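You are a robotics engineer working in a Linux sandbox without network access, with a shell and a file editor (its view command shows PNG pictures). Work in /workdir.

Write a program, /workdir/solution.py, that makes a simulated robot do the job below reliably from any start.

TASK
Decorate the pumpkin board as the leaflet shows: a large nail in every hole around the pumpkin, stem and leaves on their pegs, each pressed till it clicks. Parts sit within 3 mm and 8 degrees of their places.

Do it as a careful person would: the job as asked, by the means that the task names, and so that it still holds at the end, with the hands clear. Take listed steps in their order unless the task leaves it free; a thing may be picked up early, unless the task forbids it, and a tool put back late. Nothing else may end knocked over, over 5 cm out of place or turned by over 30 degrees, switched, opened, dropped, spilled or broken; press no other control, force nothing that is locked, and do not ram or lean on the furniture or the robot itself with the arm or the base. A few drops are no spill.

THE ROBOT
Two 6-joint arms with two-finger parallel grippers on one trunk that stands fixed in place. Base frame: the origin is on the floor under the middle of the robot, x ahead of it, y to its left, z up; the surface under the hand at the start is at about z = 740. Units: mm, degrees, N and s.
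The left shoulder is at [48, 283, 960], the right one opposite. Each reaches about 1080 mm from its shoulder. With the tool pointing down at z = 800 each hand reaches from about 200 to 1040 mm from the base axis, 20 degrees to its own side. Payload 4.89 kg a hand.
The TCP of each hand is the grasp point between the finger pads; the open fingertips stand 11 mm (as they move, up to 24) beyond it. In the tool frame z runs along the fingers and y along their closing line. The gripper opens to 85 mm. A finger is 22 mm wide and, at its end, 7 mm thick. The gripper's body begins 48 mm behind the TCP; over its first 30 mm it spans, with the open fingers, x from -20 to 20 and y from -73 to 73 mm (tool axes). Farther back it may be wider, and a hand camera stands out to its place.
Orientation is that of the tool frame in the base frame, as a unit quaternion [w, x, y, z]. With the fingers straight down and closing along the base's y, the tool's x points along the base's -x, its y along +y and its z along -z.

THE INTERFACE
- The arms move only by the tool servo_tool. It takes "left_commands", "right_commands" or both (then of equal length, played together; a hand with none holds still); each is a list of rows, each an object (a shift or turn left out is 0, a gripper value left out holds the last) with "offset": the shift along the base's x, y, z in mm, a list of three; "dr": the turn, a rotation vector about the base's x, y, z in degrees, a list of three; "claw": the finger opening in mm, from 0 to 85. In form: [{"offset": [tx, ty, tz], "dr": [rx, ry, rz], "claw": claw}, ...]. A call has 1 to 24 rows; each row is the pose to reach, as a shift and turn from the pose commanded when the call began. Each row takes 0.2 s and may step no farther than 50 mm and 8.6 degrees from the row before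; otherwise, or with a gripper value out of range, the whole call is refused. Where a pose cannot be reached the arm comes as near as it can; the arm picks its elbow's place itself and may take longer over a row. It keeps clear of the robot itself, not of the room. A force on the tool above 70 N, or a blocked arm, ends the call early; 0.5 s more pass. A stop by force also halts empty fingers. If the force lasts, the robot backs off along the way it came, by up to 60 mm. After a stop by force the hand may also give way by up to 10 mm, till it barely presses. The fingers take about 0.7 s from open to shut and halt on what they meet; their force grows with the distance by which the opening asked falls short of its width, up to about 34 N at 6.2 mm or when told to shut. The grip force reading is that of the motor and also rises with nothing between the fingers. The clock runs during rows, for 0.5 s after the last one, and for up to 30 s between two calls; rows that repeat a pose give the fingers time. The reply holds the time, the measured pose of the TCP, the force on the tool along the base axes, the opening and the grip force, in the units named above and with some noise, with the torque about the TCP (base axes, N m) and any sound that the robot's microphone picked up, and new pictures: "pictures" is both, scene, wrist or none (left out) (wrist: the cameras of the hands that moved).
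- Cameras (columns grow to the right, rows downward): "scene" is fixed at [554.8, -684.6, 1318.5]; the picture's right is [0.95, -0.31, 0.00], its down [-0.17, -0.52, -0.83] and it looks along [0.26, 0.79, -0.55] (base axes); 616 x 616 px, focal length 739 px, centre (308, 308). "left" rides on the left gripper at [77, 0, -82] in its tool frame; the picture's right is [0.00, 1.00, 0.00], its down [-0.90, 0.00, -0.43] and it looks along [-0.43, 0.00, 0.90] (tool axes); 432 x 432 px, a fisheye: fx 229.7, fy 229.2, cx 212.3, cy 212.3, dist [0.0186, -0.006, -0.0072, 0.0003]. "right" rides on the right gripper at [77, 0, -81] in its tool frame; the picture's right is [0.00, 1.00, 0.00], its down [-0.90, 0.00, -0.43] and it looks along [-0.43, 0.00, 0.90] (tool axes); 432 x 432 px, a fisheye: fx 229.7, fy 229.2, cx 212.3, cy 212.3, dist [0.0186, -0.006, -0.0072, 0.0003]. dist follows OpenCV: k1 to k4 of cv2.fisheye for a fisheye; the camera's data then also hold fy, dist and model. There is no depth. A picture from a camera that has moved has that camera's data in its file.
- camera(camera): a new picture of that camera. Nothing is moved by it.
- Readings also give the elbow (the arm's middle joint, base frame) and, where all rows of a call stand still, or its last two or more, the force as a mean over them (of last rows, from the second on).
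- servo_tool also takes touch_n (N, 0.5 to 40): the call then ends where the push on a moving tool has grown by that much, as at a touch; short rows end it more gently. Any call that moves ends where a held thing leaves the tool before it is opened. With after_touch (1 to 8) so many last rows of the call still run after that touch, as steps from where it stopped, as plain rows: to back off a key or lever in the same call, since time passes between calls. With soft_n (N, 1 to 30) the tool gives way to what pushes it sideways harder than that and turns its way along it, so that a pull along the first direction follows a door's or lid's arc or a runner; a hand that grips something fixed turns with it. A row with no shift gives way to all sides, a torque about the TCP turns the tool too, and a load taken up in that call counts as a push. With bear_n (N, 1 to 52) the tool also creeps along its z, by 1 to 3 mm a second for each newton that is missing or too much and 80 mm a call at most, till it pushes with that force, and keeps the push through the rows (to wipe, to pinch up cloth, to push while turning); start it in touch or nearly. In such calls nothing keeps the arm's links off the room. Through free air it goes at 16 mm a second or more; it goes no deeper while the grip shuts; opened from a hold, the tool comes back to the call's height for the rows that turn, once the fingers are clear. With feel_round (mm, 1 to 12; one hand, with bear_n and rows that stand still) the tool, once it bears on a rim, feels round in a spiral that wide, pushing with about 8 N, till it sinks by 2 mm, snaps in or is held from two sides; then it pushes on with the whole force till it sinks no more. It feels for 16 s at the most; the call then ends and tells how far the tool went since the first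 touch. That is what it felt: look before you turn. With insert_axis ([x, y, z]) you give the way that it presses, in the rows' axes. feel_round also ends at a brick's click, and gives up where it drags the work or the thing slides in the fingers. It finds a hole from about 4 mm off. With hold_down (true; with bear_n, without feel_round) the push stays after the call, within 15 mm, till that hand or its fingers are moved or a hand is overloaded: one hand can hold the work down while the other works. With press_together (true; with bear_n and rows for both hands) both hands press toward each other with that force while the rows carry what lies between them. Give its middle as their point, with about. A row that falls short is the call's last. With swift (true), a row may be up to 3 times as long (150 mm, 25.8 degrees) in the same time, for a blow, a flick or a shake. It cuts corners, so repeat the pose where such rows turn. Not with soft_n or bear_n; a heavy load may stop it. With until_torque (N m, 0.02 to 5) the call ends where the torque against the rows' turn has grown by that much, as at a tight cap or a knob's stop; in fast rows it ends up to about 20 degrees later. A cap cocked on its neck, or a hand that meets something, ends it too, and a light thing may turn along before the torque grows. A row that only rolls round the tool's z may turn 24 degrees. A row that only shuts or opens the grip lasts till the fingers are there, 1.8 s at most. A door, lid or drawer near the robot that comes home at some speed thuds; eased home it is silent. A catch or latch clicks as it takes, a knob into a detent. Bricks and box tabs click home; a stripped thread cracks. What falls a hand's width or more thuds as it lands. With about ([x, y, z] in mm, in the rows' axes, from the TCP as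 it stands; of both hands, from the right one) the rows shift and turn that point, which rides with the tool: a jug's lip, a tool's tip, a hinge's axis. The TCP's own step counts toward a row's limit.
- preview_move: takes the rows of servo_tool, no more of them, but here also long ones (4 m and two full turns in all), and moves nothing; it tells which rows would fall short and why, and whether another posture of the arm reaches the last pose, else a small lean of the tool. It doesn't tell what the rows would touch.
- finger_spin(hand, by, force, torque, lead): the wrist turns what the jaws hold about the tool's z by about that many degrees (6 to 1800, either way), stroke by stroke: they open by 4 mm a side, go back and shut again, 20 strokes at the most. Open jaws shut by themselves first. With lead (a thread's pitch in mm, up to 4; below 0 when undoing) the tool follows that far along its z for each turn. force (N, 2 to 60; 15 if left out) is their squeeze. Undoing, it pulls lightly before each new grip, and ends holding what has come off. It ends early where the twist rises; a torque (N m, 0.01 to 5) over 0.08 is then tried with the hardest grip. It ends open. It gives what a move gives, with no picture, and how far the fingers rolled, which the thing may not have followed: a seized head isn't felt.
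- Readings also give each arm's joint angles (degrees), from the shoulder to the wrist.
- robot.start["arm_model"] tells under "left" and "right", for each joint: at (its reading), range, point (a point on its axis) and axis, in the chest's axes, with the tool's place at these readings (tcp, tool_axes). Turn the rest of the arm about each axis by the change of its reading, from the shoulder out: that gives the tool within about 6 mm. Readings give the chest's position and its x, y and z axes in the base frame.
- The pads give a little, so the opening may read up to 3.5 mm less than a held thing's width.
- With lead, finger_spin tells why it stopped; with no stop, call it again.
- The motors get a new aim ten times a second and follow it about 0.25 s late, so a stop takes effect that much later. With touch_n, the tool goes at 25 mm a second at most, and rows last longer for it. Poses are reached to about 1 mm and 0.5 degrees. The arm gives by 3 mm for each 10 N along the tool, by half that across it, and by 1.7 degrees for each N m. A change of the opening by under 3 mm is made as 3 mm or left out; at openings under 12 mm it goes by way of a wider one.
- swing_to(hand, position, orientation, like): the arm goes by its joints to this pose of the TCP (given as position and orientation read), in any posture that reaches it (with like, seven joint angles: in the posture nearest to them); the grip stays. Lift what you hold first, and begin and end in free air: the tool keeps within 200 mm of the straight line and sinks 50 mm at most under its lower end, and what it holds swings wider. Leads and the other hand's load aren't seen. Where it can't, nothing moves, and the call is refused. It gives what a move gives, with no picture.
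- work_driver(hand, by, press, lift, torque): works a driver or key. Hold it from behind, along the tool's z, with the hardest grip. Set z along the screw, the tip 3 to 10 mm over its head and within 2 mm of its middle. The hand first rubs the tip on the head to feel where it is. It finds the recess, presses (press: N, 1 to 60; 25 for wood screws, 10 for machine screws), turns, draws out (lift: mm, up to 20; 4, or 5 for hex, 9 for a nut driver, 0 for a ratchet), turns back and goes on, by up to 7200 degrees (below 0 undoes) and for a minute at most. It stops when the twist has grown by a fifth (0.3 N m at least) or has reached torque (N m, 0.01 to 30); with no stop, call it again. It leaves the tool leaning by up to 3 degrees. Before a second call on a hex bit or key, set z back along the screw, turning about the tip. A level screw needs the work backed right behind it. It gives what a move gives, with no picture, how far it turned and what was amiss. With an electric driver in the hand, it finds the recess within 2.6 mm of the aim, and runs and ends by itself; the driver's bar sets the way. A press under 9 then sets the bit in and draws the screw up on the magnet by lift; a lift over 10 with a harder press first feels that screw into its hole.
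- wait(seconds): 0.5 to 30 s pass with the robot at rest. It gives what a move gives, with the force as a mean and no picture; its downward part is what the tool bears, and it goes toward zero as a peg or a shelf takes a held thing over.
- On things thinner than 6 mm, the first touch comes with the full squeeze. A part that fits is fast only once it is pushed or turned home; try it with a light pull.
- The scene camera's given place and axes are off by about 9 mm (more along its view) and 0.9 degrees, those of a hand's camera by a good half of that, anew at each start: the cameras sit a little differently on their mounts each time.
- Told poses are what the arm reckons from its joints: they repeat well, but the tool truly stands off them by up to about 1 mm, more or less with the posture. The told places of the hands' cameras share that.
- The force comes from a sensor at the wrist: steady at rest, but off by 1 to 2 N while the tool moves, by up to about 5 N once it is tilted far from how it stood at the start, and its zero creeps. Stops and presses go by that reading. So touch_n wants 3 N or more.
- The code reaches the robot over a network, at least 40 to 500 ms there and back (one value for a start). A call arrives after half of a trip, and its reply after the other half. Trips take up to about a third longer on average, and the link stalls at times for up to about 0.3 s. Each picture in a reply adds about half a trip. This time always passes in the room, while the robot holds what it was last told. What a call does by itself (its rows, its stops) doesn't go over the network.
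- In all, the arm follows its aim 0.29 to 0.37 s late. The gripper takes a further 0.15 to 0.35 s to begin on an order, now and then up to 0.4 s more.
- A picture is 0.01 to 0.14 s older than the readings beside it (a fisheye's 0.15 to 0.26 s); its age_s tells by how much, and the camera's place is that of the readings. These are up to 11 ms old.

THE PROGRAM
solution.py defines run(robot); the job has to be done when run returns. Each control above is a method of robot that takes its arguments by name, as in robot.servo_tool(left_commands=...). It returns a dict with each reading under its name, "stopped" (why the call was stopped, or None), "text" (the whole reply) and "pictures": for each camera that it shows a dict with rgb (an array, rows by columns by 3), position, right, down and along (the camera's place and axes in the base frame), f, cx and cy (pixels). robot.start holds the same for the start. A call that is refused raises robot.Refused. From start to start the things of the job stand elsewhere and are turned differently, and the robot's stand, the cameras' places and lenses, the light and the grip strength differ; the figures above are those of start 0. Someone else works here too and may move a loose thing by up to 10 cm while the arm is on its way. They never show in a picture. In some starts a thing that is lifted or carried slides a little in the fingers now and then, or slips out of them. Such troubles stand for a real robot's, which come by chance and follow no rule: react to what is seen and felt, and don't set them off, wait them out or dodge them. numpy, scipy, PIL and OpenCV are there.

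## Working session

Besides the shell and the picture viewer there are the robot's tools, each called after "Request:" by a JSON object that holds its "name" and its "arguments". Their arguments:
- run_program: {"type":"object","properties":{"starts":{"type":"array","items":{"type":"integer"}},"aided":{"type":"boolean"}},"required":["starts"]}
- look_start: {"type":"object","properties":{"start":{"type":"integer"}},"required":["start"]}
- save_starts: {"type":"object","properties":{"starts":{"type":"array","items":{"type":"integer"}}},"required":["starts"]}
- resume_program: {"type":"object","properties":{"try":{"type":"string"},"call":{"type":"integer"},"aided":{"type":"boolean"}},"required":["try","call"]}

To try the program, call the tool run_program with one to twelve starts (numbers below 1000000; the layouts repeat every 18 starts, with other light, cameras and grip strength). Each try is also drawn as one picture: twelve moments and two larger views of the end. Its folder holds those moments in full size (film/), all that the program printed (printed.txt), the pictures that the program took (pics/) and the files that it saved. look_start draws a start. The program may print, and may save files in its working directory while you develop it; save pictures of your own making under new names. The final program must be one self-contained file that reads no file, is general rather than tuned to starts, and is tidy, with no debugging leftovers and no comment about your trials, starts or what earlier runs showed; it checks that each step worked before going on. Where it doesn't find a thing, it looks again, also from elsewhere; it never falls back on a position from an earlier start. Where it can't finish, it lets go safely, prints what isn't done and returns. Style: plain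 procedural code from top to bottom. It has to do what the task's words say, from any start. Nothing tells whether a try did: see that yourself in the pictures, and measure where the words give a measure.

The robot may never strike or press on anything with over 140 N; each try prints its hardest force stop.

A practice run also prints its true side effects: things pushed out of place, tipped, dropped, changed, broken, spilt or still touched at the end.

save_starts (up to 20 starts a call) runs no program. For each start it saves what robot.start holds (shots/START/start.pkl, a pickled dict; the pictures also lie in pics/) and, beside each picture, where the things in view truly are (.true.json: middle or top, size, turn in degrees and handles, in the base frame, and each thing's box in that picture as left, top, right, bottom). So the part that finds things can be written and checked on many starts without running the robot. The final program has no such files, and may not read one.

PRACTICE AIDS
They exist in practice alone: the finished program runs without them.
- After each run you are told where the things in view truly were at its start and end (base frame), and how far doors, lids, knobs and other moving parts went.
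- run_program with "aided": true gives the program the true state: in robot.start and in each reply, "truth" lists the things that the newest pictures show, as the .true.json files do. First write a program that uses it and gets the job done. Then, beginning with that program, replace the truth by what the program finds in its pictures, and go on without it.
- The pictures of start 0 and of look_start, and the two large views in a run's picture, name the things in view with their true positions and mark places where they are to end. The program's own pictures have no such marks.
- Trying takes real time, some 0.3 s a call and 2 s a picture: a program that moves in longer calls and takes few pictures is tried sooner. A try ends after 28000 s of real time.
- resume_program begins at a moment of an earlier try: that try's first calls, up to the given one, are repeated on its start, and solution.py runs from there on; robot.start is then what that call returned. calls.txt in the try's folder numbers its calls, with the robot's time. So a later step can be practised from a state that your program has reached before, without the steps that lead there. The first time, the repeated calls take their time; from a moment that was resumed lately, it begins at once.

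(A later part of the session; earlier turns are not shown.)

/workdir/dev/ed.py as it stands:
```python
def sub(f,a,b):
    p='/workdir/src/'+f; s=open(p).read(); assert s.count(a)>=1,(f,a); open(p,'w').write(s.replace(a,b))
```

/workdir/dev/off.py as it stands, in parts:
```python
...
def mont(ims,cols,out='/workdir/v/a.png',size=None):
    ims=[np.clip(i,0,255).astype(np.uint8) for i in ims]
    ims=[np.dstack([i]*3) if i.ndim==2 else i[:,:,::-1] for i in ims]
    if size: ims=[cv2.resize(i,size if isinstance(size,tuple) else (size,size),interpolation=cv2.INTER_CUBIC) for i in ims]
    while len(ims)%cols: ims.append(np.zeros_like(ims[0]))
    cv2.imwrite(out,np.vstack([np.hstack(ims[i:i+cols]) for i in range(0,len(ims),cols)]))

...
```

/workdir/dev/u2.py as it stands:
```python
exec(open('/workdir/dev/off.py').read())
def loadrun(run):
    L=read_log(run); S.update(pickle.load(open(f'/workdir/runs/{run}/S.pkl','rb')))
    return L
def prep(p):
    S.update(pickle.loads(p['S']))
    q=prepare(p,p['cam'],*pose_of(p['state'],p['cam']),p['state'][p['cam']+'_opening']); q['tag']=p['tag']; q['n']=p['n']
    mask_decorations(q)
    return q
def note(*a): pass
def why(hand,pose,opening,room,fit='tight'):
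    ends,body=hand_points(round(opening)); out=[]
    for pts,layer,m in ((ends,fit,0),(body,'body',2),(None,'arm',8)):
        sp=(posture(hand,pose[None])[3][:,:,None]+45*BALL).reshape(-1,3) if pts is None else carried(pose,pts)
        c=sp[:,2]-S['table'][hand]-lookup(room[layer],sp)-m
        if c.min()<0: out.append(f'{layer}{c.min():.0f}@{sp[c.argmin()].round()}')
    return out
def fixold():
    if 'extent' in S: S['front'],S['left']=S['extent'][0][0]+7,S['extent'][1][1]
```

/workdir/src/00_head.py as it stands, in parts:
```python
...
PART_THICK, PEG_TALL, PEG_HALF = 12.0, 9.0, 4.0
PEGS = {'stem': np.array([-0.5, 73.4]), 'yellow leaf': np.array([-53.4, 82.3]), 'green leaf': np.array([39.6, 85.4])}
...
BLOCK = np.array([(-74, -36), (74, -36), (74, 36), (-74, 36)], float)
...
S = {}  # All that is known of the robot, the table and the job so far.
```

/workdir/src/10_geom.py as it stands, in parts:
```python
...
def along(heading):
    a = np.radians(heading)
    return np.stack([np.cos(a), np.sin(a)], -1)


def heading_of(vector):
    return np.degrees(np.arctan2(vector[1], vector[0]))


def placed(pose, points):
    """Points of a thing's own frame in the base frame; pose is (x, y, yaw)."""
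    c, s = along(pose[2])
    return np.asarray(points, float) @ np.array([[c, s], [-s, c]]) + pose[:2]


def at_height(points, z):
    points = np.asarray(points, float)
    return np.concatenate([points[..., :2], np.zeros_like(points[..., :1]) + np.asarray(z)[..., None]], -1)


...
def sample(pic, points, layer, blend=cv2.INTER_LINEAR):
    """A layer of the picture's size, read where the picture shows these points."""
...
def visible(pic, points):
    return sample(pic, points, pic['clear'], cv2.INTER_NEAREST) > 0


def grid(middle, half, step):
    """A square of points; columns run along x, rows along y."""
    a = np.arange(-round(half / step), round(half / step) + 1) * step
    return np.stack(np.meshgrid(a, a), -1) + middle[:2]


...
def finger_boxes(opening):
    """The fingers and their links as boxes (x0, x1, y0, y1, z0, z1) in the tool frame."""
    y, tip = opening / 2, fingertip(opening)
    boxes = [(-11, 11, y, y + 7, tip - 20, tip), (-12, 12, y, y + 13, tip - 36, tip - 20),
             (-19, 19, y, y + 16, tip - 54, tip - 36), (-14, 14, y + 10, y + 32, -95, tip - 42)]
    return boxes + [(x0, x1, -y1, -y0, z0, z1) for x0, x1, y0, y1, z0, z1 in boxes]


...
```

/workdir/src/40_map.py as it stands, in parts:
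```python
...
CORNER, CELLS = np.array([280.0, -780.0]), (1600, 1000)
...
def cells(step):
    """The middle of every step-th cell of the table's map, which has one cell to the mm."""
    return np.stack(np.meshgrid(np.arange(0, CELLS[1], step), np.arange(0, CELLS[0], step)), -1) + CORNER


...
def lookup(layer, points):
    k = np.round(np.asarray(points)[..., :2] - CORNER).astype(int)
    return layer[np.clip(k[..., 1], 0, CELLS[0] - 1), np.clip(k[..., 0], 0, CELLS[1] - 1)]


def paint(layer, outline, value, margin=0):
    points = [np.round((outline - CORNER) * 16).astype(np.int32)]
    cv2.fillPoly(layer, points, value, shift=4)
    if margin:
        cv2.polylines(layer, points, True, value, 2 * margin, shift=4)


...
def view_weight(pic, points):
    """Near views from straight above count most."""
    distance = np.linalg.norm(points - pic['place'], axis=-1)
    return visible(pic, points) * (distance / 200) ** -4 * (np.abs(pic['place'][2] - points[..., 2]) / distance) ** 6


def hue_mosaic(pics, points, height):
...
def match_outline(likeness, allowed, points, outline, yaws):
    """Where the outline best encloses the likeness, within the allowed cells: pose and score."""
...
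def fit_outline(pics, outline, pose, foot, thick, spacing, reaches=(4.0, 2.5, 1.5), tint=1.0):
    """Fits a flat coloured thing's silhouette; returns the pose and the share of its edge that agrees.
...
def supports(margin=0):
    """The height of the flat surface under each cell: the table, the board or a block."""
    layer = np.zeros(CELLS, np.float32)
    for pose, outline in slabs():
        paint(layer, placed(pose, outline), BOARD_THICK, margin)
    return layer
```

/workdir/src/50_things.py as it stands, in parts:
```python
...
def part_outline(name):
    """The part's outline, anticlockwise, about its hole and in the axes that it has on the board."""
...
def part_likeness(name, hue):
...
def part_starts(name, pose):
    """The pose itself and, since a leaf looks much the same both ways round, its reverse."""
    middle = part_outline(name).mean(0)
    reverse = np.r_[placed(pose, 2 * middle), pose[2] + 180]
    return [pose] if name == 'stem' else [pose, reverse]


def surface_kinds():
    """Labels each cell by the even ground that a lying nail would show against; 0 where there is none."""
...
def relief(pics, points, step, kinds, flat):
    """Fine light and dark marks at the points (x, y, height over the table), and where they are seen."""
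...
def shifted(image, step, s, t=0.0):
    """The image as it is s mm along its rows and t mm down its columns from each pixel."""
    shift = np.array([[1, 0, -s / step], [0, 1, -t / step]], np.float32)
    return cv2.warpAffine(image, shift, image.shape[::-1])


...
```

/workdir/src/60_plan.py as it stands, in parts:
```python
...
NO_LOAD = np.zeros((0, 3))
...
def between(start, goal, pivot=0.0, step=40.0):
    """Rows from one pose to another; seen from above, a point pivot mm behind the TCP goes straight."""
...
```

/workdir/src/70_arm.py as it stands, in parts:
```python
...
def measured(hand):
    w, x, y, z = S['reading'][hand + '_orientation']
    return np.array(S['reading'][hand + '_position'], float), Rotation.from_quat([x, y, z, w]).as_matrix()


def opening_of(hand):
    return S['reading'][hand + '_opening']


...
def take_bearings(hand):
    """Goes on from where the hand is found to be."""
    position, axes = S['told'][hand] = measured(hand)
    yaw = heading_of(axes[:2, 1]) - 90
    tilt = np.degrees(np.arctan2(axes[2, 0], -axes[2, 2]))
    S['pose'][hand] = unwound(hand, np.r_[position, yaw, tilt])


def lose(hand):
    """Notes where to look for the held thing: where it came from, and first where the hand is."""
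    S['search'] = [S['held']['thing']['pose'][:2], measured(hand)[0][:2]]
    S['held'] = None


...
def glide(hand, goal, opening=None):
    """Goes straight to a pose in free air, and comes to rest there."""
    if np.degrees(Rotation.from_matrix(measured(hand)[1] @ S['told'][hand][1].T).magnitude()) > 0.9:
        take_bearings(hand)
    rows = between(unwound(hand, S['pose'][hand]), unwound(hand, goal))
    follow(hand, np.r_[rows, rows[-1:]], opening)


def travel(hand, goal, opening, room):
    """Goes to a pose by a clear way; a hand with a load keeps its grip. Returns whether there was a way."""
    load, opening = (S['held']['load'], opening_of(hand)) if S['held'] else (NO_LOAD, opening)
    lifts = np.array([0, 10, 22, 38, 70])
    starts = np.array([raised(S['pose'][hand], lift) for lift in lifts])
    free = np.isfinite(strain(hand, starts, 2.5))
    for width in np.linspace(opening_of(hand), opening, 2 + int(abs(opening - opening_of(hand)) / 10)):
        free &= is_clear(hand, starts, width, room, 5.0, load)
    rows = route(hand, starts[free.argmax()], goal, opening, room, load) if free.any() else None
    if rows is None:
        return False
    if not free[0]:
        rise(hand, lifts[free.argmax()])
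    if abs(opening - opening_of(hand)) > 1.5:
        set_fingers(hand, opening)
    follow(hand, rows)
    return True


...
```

View /workdir/v/a.png

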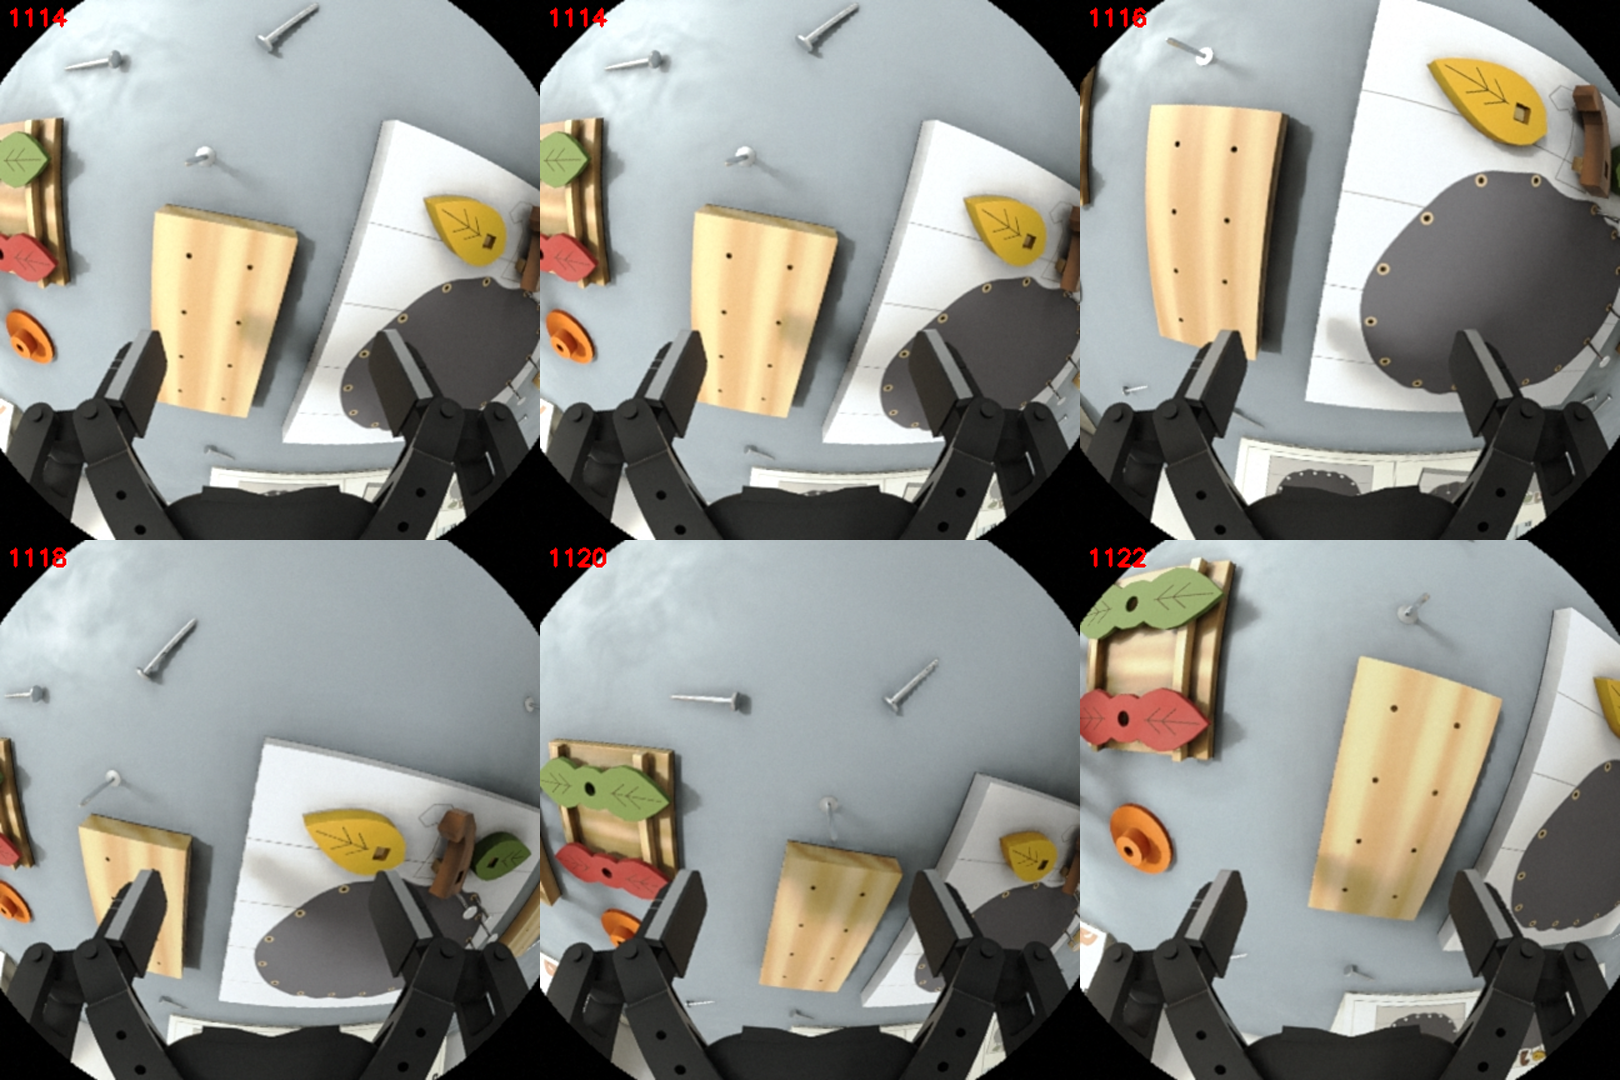

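```bash
cd /workdir; cp -r src dev/src_017; cat dev/ed.py; cat > dev/e1.py <<'E'
exec(open('/workdir/dev/ed.py').read())
sub('10_geom.py',"boxes = [(-11, 11, y, y + 7, tip - 20, tip), (-12, 12, y, y + 13, tip - 36, tip - 20),","boxes = [(-11, 11, y, y + 7, tip - 36, tip), (-8, 8, y, y + 13.5, tip - 36, tip - 5),")
sub('70_arm.py','''def lose(hand):''','''def trim(hand):
    """In free air: takes up what the arm's own aim has drifted from the pose that it was told."""
    (position, axes), (told, told_axes) = measured(hand), S['told'][hand]
    S['told'][hand] = (position + told) / 2, told_axes
    if np.degrees(Rotation.from_matrix(axes @ told_axes.T).magnitude()) > 0.9:
        take_bearings(hand)


def lose(hand):''')
sub('70_arm.py','''    if np.degrees(Rotation.from_matrix(measured(hand)[1] @ S['told'][hand][1].T).magnitude()) > 0.9:
        take_bearings(hand)
    rows = between(unwound''','''    trim(hand)
    rows = between(unwound''')
sub('70_arm.py','''    load, opening = (S['held']['load'], opening_of(hand)) if S['held'] else (NO_LOAD, opening)
''','''    trim(hand)
    load, opening = (S['held']['load'], opening_of(hand)) if S['held'] else (NO_LOAD, opening)
''')
E
python3 dev/e1.py; cat > dev/g3.py <<'E'
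exec(open('/workdir/dev/u2.py').read())
def probe(name,pics,points):
    flat = supports(); support = lookup(flat, points)
    hue, _ = hue_mosaic(pics, points, support + PART_THICK)
    blocks = np.zeros(CELLS, np.float32)
    for pose in S['blocks']: paint(blocks, placed(pose, BLOCK), 1, 4)
    likeness = part_likeness(name, hue) * ((lookup(blocks, points) == 0) | (name != 'stem'))
    allowed = lookup(S['foreign'], points) == 0
    outline = part_outline(name); out=[]
    for _ in range(3):
        pose, score = match_outline(likeness, allowed, points, outline, np.arange(0, 360, 8.0))
        if score<0.3: break
        foot = float(lookup(flat, placed(pose, outline.mean(0))))
        near = sorted(pics, key=lambda pic: -view_weight(pic, at_height(pose, S['table'][pic['hand']])))[:3]
        s=f'{name} {pose.round()} sc {score:.2f} foot {foot:.0f}'
        for up in (0,5):
            fitted, a = max([fit_outline(near, outline, start, foot+up, PART_THICK, 3) for start in part_starts(name, pose)], key=lambda f:f[1])
            s+=f' | {fitted.round(1)} {a:.2f}'
        out.append(s)
        allowed &= np.linalg.norm(points - placed(pose, outline.mean(0)), axis=-1) > 20
    return out
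if __name__=='__main__':
  for run,sets in (('017_start48',[(153,163,(888,25)),(175,329,None),(330,481,None)]),('017_start41',[(160,167,(697,3)),(183,188,(697,3)),(188,197,(697,3)),(198,204,(697,3)),(248,257,(697,3)),(1112,1123,(697,3))])):
    L=loadrun(run)
    for a,b,spot in sets:
        pics=[prep(p) for p in L if a<=p['n']<=b]
        print(run,a,b,len(pics))
        for name in (PEGS if spot is None else ['stem']):
            for s in probe(name,pics,cells(2) if spot is None else grid(np.array(spot,float),120,2.0)): print('   ',s)
E
python3 dev/g3.py
```

```text
def sub(f,a,b):
    p='/workdir/src/'+f; s=open(p).read(); assert s.count(a)>=1,(f,a); open(p,'w').write(s.replace(a,b))
017_start48 153 163 5
    stem [882.  27. 264.] sc 0.75 foot 18 | [881.2  27.3 261.4] 0.43 | [881.8  27.6 261.4] 0.55
    stem [874.  25.   8.] sc 0.35 foot 18 | [877.5  23.7   1.1] 0.15 | [880.2  28.    7.7] 0.19
017_start48 175 329 71
    stem [888.  26. 272.] sc 0.64 foot 18 | [880.5  26.8 262.4] 0.43 | [880.   27.3 262.3] 0.57
    stem [390. 294. 176.] sc 0.59 foot 0 | [385.4 293.6 179. ] 0.32 | [387.4 291.2 177.2] 0.25
    stem [ 632. -544.  344.] sc 0.52 foot 0 | [ 627.3 -545.   350.3] 0.14 | [ 629.2 -545.9  349.7] 0.15
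    yellow leaf [610.  82.   0.] sc 0.94 foot 0 | [607.7  81.3   0.3] 0.97 | [609.7  80.2  -0.7] 0.60
    green leaf [892. 218. 280.] sc 0.93 foot 0 | [894.7 217.6 274. ] 0.87 | [895.3 216.9 271.7] 0.55
017_start48 330 481 70
    stem [888.  26. 272.] sc 0.63 foot 18 | [886.3  27.3 272.5] 0.24 | [878.7  28.1 259.2] 0.58
    stem [392. 294. 168.] sc 0.59 foot 0 | [390.9 294.6 163.4] 0.21 | [387.8 291.2 175.4] 0.29
    stem [ 632. -544.  344.] sc 0.57 foot 0 | [ 627.2 -545.2  349.4] 0.14 | [ 629.1 -545.2  348.2] 0.18
    yellow leaf [610.  82.   0.] sc 0.94 foot 0 | [607.8  81.3   0.4] 0.93 | [586.8  89.5 173.1] 0.48
    green leaf [894. 218. 272.] sc 0.94 foot 0 | [894.8 217.5 274. ] 0.81 | [894.8 218.  272.6] 0.56
017_start41 160 167 2
    stem [695.   5.  88.] sc 0.73 foot 18 | [693.8   3.1  85.1] 0.60 | [693.1   2.8  84.5] 0.57
    stem [701.  17. 168.] sc 0.32 foot 18 | [697.6  18.6 169.8] 0.19 | [697.3  16.9 174.4] 0.18
017_start41 183 188 2
    stem [697.   5.  88.] sc 0.81 foot 18 | [696.5   3.7  85.1] 0.63 | [695.7   3.1  84.6] 0.57
    stem [703.  17. 168.] sc 0.36 foot 18 | [699.   17.7 175.4] 0.17 | [699.2  17.  174.5] 0.14
017_start41 188 197 5
    stem [697.   5.  88.] sc 0.78 foot 18 | [696.5   4.6  87.6] 0.56 | [698.4   4.   85.3] 0.53
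    stem [707.  17. 160.] sc 0.34 foot 18 | [701.6  18.1 173.5] 0.16 | [700.9  20.  171.9] 0.11
017_start41 198 204 2
    stem [697.   3.  80.] sc 0.79 foot 18 | [696.7   4.1  84.4] 0.54 | [697.2   4.   86.5] 0.65
    stem [705.  17. 168.] sc 0.39 foot 18 | [702.2  16.8 178.8] 0.21 | [700.7  16.7 183.6] 0.13
017_start41 248 257 5
    stem [697.   1.  80.] sc 0.78 foot 18 | [696.5   1.3  84. ] 0.59 | [695.3  -0.2  82.1] 0.41
    stem [703.   7. 176.] sc 0.37 foot 18 | [698.8   2.1 180.6] 0.19 | [699.    6.5 175.1] 0.15
017_start41 1112 1123 5
    stem [689.   1.  80.] sc 0.65 foot 18 | [691.    3.6  80.5] 0.15 | [693.7   5.1  80.6] 0.35
    stem [699.   9. 160.] sc 0.39 foot 18 | [699.2   8.9 171.5] 0.25 | [702.2  13.2 158.2] 0.23
```

```bash
cd /workdir; cat > dev/g4.py <<'E'
exec(open('/workdir/dev/u2.py').read())
L=loadrun('017_start41'); spot=np.array([674.,-207.]); ims=[]
pics=[]
for p in L:
    if p['n']<1112: continue
    pl=np.array(p['position'])
    if np.linalg.norm(pl[:2]-spot)<170 and pl[2]<960:
        q=prep(p)
        if visible(q,np.array([[*spot,742.],[*spot,775.]])).all(): pics.append(q)
print(len(pics),[q['n'] for q in pics])
a=[];b=[]
for q in pics[:24]:
    T=S['table'][q['hand']]
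    a.append(sample(q,at_height(grid(spot,20,0.25),T+1),q['rgb'],cv2.INTER_CUBIC))
    d=spot-q['place'][:2]; t=along(heading_of(d)+90)
    g=grid(np.zeros(2),20,0.25); pts=np.concatenate([spot+g[...,:1]*t,T+20-g[...,1:]],-1)
    b.append(sample(q,pts,q['rgb'],cv2.INTER_CUBIC))
mont(a[:12]+b[:12]+a[12:]+[0*a[0]]*(24-len(a))+b[12:],12)
E
python3 dev/g4.py
```

```text
27 [1114, 1116, 1118, 1120, 1122, 1128, 1130, 1150, 1166, 1168, 1366, 1368, 1586, 1588, 1648, 1650, 1659, 1661, 1667, 2146, 2154, 2165, 2236, 2792, 2800, 2811, 2919]
```

View /workdir/v/a.png

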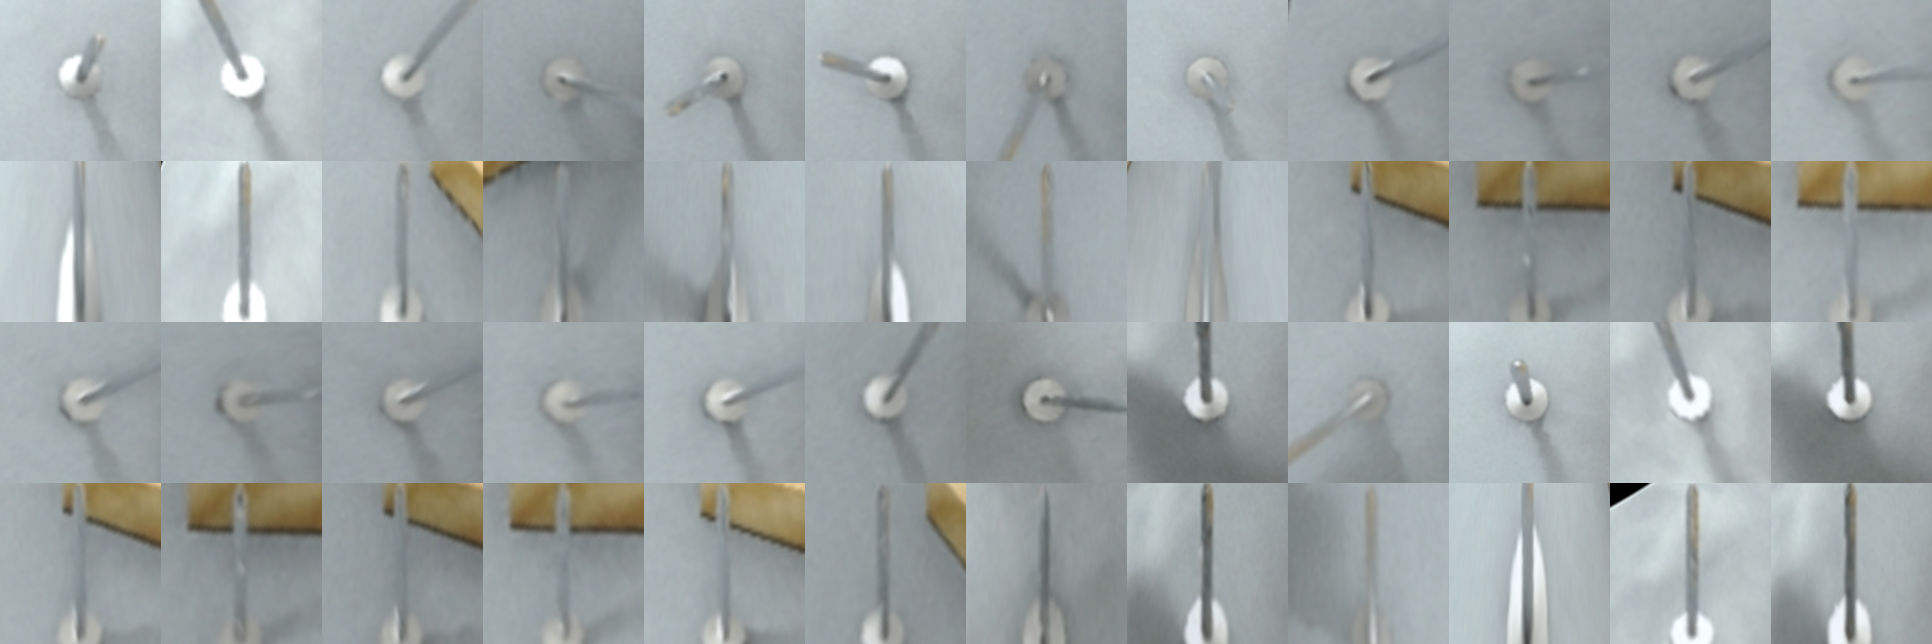

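```bash
cd /workdir; cat > dev/g5.py <<'E'
exec(open('/workdir/dev/u2.py').read())
def upended(pics, points, ground):
    marks = relief(pics, at_height(points, lookup(ground[1], points) + 1), 1.0, *ground)[0]
    down, right = np.gradient(marks)
    rims = np.sort([shifted(c * right + s * down, 1.0, 5.3 * c, 5.3 * s) for c, s in along(np.arange(0, 360, 22.5)).astype(np.float32)], 0)
    score = np.maximum(rims[2:8].mean(0), -rims[-8:-2].mean(0))
    return sorted([(round(float(score[r,c]),3), points[r,c].tolist()) for r,c in np.argwhere((score==cv2.dilate(score,np.ones((15,15))))&(score>0.006))],reverse=True)[:4]
for run in sys.argv[1:]:
    L=loadrun(run); groups=[]
    for p in L:
        k='search' if 'search_around' in p['tag'] else 'survey' if ('survey' in p['tag'] or 'calibrate' in p['tag']) else None
        if k and groups and groups[-1][0]==k and p['n']-groups[-1][1][-1]['n']<(14 if k=='survey' else 6) and (k=='survey' or len(groups[-1][1])<5): groups[-1][1].append(p)
        elif k: groups.append((k,[p]))
    for k,g in groups:
        if len(g)<3: continue
        pics=[prep(p) for p in g]
        if S['blocks'] is None or S['loose'] is None: continue
        spot=np.mean([q['place'][:2] for q in pics],0).round()
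        t=time.time()
        print(run,k,g[0]['n'],len(g),upended(pics,grid(spot,160,1.0) if k=='search' else cells(1)[360:1400, 100:900],(surface_kinds(),supports(1))),round(time.time()-t,1),flush=True)
E
(python3 dev/g5.py 017_start41 017_start25 016_start19 016_start20 016_start22 > /tmp/a.txt 2>&1 &  python3 dev/g5.py 017_start48 017_start27 017_start28 016_start23 016_start33 > /tmp/b.txt 2>&1; wait); cat /tmp/a.txt /tmp/b.txt | cut -c1-190
```

```text
017_start41 survey 4 53 [(0.057, [1055.0, -257.0]), (0.049, [625.0, -263.0]), (0.04, [672.0, 334.0]), (0.038, [1011.0, -238.0])] 7.3
017_start41 search 189 5 [(0.053, [579.0, -87.0]), (0.047, [693.0, 157.0]), (0.03, [728.0, -138.0]), (0.028, [713.0, -149.0])] 0.2
017_start41 search 249 5 [(0.048, [579.0, -87.0]), (0.046, [694.0, 155.0]), (0.029, [728.0, -138.0]), (0.027, [714.0, 21.0])] 0.2
017_start41 search 307 5 [(0.05, [693.0, 156.0]), (0.045, [579.0, -87.0]), (0.022, [713.0, -149.0]), (0.02, [742.0, -138.0])] 0.2
017_start41 survey 319 134 [(0.05, [625.0, -262.0]), (0.046, [791.0, 372.0]), (0.041, [580.0, -88.0]), (0.038, [949.0, 379.0])] 14.7
017_start41 search 787 5 [(0.075, [1103.0, -210.0]), (0.059, [1113.0, -225.0]), (0.03, [1097.0, -221.0]), (0.026, [1072.0, -194.0])] 0.2
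017_start41 search 1072 5 [(0.061, [570.0, 54.0]), (0.019, [664.0, 26.0]), (0.015, [679.0, -20.0]), (0.012, [648.0, 10.0])] 0.2
017_start41 search 1082 5 [(0.068, [570.0, 54.0]), (0.048, [612.0, -182.0]), (0.022, [712.0, -149.0]), (0.015, [664.0, 26.0])] 0.2
017_start41 search 1114 5 [(0.108, [625.0, -262.0]), (0.049, [674.0, -208.0]), (0.033, [612.0, -184.0]), (0.024, [750.0, -287.0])] 0.2
017_start41 search 1124 5 [(0.064, [674.0, -208.0]), (0.039, [855.0, -152.0]), (0.028, [801.0, -149.0]), (0.028, [750.0, -287.0])] 0.2
017_start41 search 1206 5 [(0.08, [807.0, 58.0]), (0.042, [821.0, 119.0]), (0.038, [756.0, 112.0]), (0.034, [851.0, 103.0])] 0.2
017_start41 search 1306 5 [(0.073, [570.0, 54.0]), (0.015, [692.0, 146.0]), (0.014, [664.0, 25.0]), (0.013, [648.0, 137.0])] 0.2
017_start41 search 1316 5 [(0.071, [570.0, 54.0]), (0.037, [821.0, 119.0]), (0.025, [553.0, 174.0]), (0.023, [723.0, 53.0])] 0.2
017_start41 search 1659 5 [(0.094, [674.0, -208.0]), (0.022, [684.0, -288.0]), (0.016, [713.0, -150.0]), (0.013, [711.0, -175.0])] 0.2
017_start41 search 1669 5 [(0.061, [818.0, -72.0]), (0.052, [753.0, -56.0]), (0.05, [848.0, -56.0]), (0.046, [785.0, -72.0])] 0.2
017_start41 search 1738 5 [(0.018, [558.0, 52.0]), (0.013, [687.0, 92.0]), (0.013, [664.0, 24.0]), (0.013, [649.0, 136.0])] 0.2
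017_start41 search 1832 5 [(0.057, [729.0, -32.0]), (0.052, [849.0, -54.0]), (0.052, [754.0, -55.0]), (0.039, [852.0, 104.0])] 0.2
017_start41 search 1891 5 [(0.017, [649.0, 138.0]), (0.012, [694.0, 230.0]), (0.011, [666.0, 24.0]), (0.01, [694.0, 222.0])] 0.2
017_start41 search 1901 5 [(0.079, [819.0, -71.0]), (0.061, [784.0, -72.0]), (0.053, [849.0, -55.0]), (0.049, [729.0, -33.0])] 0.2
017_start41 search 2016 5 [(0.018, [650.0, 138.0]), (0.011, [694.0, 230.0]), (0.011, [666.0, 25.0]), (0.01, [694.0, 222.0])] 0.2
017_start41 search 2026 5 [(0.051, [729.0, -32.0]), (0.035, [821.0, 119.0]), (0.023, [755.0, 112.0]), (0.023, [723.0, 54.0])] 0.2
017_start41 survey 2074 67 [(0.102, [673.0, -208.0]), (0.04, [729.0, -33.0]), (0.039, [852.0, 104.0]), (0.038, [866.0, 74.0])] 8.0
017_start41 search 2310 5 [(0.015, [666.0, 24.0]), (0.015, [649.0, 137.0]), (0.012, [671.0, 137.0]), (0.011, [687.0, 92.0])] 0.2
017_start41 search 2320 5 [(0.067, [819.0, -72.0]), (0.058, [729.0, -33.0]), (0.055, [849.0, -55.0]), (0.049, [755.0, -56.0])] 0.2
017_start41 search 2453 5 [(0.019, [666.0, 25.0]), (0.015, [649.0, 137.0]), (0.013, [687.0, 92.0]), (0.011, [682.0, 148.0])] 0.2
017_start41 search 2463 5 [(0.073, [819.0, -71.0]), (0.051, [754.0, -56.0]), (0.045, [729.0, -33.0]), (0.043, [785.0, -71.0])] 0.2
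017_start41 search 2523 5 [(0.013, [666.0, 25.0]), (0.013, [649.0, 137.0]), (0.011, [694.0, 230.0]), (0.01, [687.0, 91.0])] 0.2
017_start41 search 2533 5 [(0.063, [818.0, -72.0]), (0.055, [849.0, -56.0]), (0.053, [784.0, -72.0]), (0.053, [729.0, -33.0])] 0.2
017_start41 search 2587 5 [(0.017, [649.0, 137.0]), (0.012, [667.0, 24.0]), (0.011, [673.0, 137.0]), (0.01, [694.0, 230.0])] 0.2
017_start41 search 2597 5 [(0.075, [819.0, -71.0]), (0.055, [849.0, -55.0]), (0.05, [785.0, -71.0]), (0.05, [754.0, -55.0])] 0.2
017_start41 search 2665 5 [(0.016, [649.0, 137.0]), (0.014, [671.0, 20.0]), (0.011, [694.0, 222.0]), (0.011, [682.0, 148.0])] 0.2
017_start41 search 2675 5 [(0.071, [819.0, -71.0]), (0.064, [785.0, -72.0]), (0.053, [730.0, -32.0]), (0.052, [849.0, -55.0])] 0.2
017_start41 survey 2720 67 [(0.096, [674.0, -208.0]), (0.045, [852.0, 104.0]), (0.036, [754.0, -56.0]), (0.035, [866.0, 74.0])] 7.6
017_start25 survey 4 53 [(0.068, [695.0, -134.0]), (0.065, [898.0, -160.0]), (0.059, [946.0, 233.0]), (0.058, [976.0, 315.0])] 7.6
016_start19 survey 4 53 [(0.074, [947.0, 360.0]), (0.067, [721.0, 395.0]), (0.063, [678.0, -238.0]), (0.063, [642.0, -196.0])] 7.1
016_start20 survey 4 53 [(0.069, [641.0, -60.0]), (0.067, [594.0, -133.0]), (0.051, [552.0, -147.0]), (0.04, [871.0, 241.0])] 6.9
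016_start22 survey 4 53 [(0.045, [766.0, 183.0]), (0.04, [692.0, 216.0]), (0.039, [921.0, -256.0]), (0.033, [891.0, -221.0])] 6.8
016_start22 search 294 5 [(0.057, [639.0, 74.0]), (0.044, [583.0, 81.0]), (0.026, [540.0, 127.0]), (0.025, [662.0, 126.0])] 0.2
016_start22 search 411 5 [(0.04, [621.0, -224.0]), (0.036, [669.0, -182.0]), (0.032, [598.0, -113.0]), (0.019, [708.0, -234.0])] 0.2
016_start22 search 436 5 [(0.037, [577.0, -64.0]), (0.028, [542.0, 127.0]), (0.025, [720.0, 161.0]), (0.016, [583.0, 79.0])] 0.2
016_start22 search 624 5 [(0.052, [819.0, -9.0]), (0.027, [747.0, 0.0]), (0.026, [760.0, -31.0]), (0.025, [824.0, -53.0])] 0.2
017_start48 survey 4 53 [(0.066, [729.0, 248.0]), (0.062, [643.0, -161.0]), (0.04, [983.0, 116.0]), (0.039, [685.0, -287.0])] 7.7
017_start48 search 155 5 [(0.043, [984.0, 112.0]), (0.042, [972.0, 110.0]), (0.035, [942.0, 108.0]), (0.027, [898.0, 45.0])] 0.2
017_start48 search 165 5 [(0.061, [547.0, -251.0]), (0.033, [663.0, -249.0]), (0.026, [641.0, -162.0]), (0.023, [685.0, -286.0])] 0.2
017_start48 survey 180 140 [(0.051, [983.0, 112.0]), (0.037, [632.0, 30.0]), (0.036, [651.0, 151.0]), (0.033, [751.0, -286.0])] 15.3
017_start48 search 588 5 [(0.061, [643.0, -162.0]), (0.044, [526.0, 10.0]), (0.025, [605.0, -119.0]), (0.024, [629.0, 28.0])] 0.2
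017_start48 search 713 5 [(0.036, [522.0, 9.0]), (0.017, [593.0, 118.0]), (0.017, [530.0, 191.0]), (0.015, [532.0, 180.0])] 0.2
017_start48 search 769 5 [(0.023, [522.0, 10.0]), (0.018, [519.0, -1.0]), (0.016, [567.0, 148.0]), (0.015, [494.0, 113.0])] 0.2
017_start48 search 779 5 [(0.029, [652.0, 229.0]), (0.025, [833.0, 305.0]), (0.018, [806.0, 370.0]), (0.015, [791.0, 363.0])] 0.2
017_start48 search 1317 5 [(0.052, [724.0, 68.0]), (0.04, [724.0, 35.0]), (0.034, [478.0, 68.0]), (0.026, [489.0, 60.0])] 0.2
017_start48 search 1525 5 [(0.043, [725.0, 69.0]), (0.042, [731.0, 4.0]), (0.016, [692.0, 156.0]), (0.014, [725.0, 100.0])] 0.2
017_start48 search 1535 5 [(0.053, [746.0, -28.0]), (0.049, [842.0, -36.0]), (0.048, [810.0, -49.0]), (0.047, [724.0, 33.0])] 0.3
017_start48 survey 1664 61 [(0.043, [888.0, 44.0]), (0.041, [725.0, 34.0]), (0.037, [726.0, 69.0]), (0.035, [842.0, -36.0])] 7.1
017_start48 search 1827 5 [(0.058, [778.0, -45.0]), (0.047, [811.0, -48.0]), (0.047, [748.0, -28.0]), (0.023, [984.0, 110.0])] 0.2
017_start48 search 1889 5 [(0.019, [692.0, 155.0]), (0.016, [745.0, 130.0]), (0.011, [727.0, 100.0]), (0.011, [714.0, 58.0])] 0.2
017_start48 search 1899 5 [(0.052, [888.0, 44.0]), (0.047, [777.0, -43.0]), (0.046, [1021.0, 254.0]), (0.039, [842.0, -34.0])] 0.2
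017_start48 search 2004 5 [(0.023, [692.0, 155.0]), (0.015, [745.0, 130.0]), (0.012, [489.0, 202.0]), (0.011, [727.0, 100.0])] 0.2
017_start48 search 2014 5 [(0.052, [777.0, -44.0]), (0.048, [888.0, 44.0]), (0.042, [1019.0, 262.0]), (0.041, [842.0, -34.0])] 0.2
017_start48 survey 2118 61 [(0.04, [726.0, 68.0]), (0.038, [841.0, 133.0]), (0.038, [731.0, 2.0]), (0.037, [725.0, 34.0])] 7.1
017_start48 search 2347 5 [(0.017, [691.0, 155.0]), (0.015, [745.0, 130.0]), (0.011, [730.0, 155.0]), (0.011, [726.0, 99.0])] 0.2
017_start48 search 2357 5 [(0.054, [777.0, -44.0]), (0.043, [1020.0, 263.0]), (0.042, [888.0, 44.0]), (0.04, [842.0, -34.0])] 0.2
017_start48 search 2388 5 [(0.026, [1094.0, 257.0]), (0.019, [1083.0, 262.0]), (0.019, [1011.0, 254.0]), (0.018, [983.0, 231.0])] 0.2
017_start48 survey 2451 61 [(0.047, [725.0, 34.0]), (0.044, [732.0, 2.0]), (0.036, [726.0, 68.0]), (0.036, [684.0, -287.0])] 7.3
017_start48 search 2680 5 [(0.019, [692.0, 155.0]), (0.015, [745.0, 129.0]), (0.011, [489.0, 202.0]), (0.009, [728.0, 154.0])] 0.2
017_start48 search 2690 5 [(0.05, [1021.0, 263.0]), (0.048, [1021.0, 254.0]), (0.04, [887.0, 44.0]), (0.039, [841.0, 133.0])] 0.2
017_start27 survey 4 53 [(0.079, [873.0, -216.0]), (0.057, [749.0, -288.0]), (0.056, [864.0, -202.0]), (0.055, [873.0, -203.0])] 7.0
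017_start27 search 617 5 [(0.034, [592.0, 236.0]), (0.033, [582.0, 209.0]), (0.027, [568.0, 208.0]), (0.017, [695.0, 280.0])] 0.2
017_start27 search 736 5 [(0.062, [536.0, -257.0]), (0.02, [427.0, -341.0]), (0.009, [676.0, -66.0]), (0.009, [466.0, -344.0])] 0.2
017_start27 survey 918 67 [(0.06, [725.0, 70.0]), (0.056, [1157.0, -222.0]), (0.054, [724.0, 35.0]), (0.053, [1143.0, -220.0])] 7.1
017_start27 search 1187 5 [(0.039, [728.0, -128.0]), (0.018, [693.0, -138.0]), (0.014, [709.0, -163.0]), (0.013, [693.0, -163.0])] 0.2
017_start27 search 1197 5 [(0.024, [989.0, -178.0]), (0.022, [983.0, -58.0]), (0.022, [983.0, -74.0]), (0.022, [983.0, -106.0])] 0.2
017_start27 search 1298 5 [(0.061, [724.0, 70.0]), (0.034, [721.0, 32.0]), (0.02, [691.0, 157.0]), (0.015, [709.0, 164.0])] 0.2
017_start27 search 1308 5 [(0.071, [724.0, 36.0]), (0.067, [745.0, -27.0]), (0.067, [731.0, 4.0]), (0.059, [841.0, -35.0])] 0.2
017_start27 search 1371 5 [(0.061, [723.0, 70.0]), (0.036, [722.0, 32.0]), (0.023, [691.0, 157.0]), (0.016, [712.0, 34.0])] 0.2
017_start27 search 1381 5 [(0.066, [842.0, -35.0]), (0.031, [776.0, -43.0]), (0.03, [866.0, 111.0]), (0.026, [837.0, 227.0])] 0.2
017_start27 search 1465 5 [(0.04, [725.0, -123.0]), (0.037, [708.0, -128.0]), (0.02, [693.0, -138.0]), (0.014, [709.0, -165.0])] 0.2
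017_start27 search 1475 5 [(0.062, [1129.0, -226.0]), (0.037, [1128.0, -247.0]), (0.026, [983.0, -171.0]), (0.025, [983.0, -123.0])] 0.2
017_start27 survey 1535 67 [(0.054, [725.0, 70.0]), (0.053, [745.0, 131.0]), (0.053, [724.0, 35.0]), (0.051, [730.0, 3.0])] 7.6
017_start27 search 1731 5 [(0.074, [809.0, -48.0]), (0.064, [719.0, -128.0]), (0.063, [775.0, -44.0]), (0.059, [730.0, 2.0])] 0.2
017_start28 survey 4 53 [(0.048, [917.0, -246.0]), (0.04, [854.0, -195.0]), (0.039, [910.0, -216.0]), (0.038, [833.0, -159.0])] 6.8
017_start28 search 273 5 [(0.045, [642.0, 27.0]), (0.03, [640.0, 130.0]), (0.03, [583.0, 28.0]), (0.028, [594.0, 126.0])] 0.2
017_start28 search 432 5 [(0.059, [810.0, -50.0]), (0.033, [594.0, 126.0]), (0.026, [679.0, 41.0]), (0.022, [583.0, 27.0])] 0.2
017_start28 search 566 5 [(0.045, [855.0, -196.0]), (0.021, [750.0, -286.0]), (0.019, [843.0, -196.0]), (0.018, [791.0, -243.0])] 0.2
016_start23 survey 4 53 [(0.055, [1055.0, -257.0]), (0.053, [670.0, 334.0]), (0.044, [750.0, -286.0]), (0.041, [625.0, -262.0])] 6.4
016_start23 search 203 5 [(0.046, [507.0, -223.0]), (0.037, [530.0, -264.0]), (0.035, [498.0, -220.0]), (0.029, [512.0, -266.0])] 0.2
016_start23 search 746 5 [(0.077, [623.0, -261.0]), (0.046, [683.0, -286.0]), (0.036, [788.0, -252.0]), (0.033, [648.0, -198.0])] 0.2
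016_start33 survey 4 53 [(0.06, [788.0, 378.0]), (0.052, [757.0, 228.0]), (0.046, [824.0, 200.0]), (0.045, [959.0, -162.0])] 6.7
```

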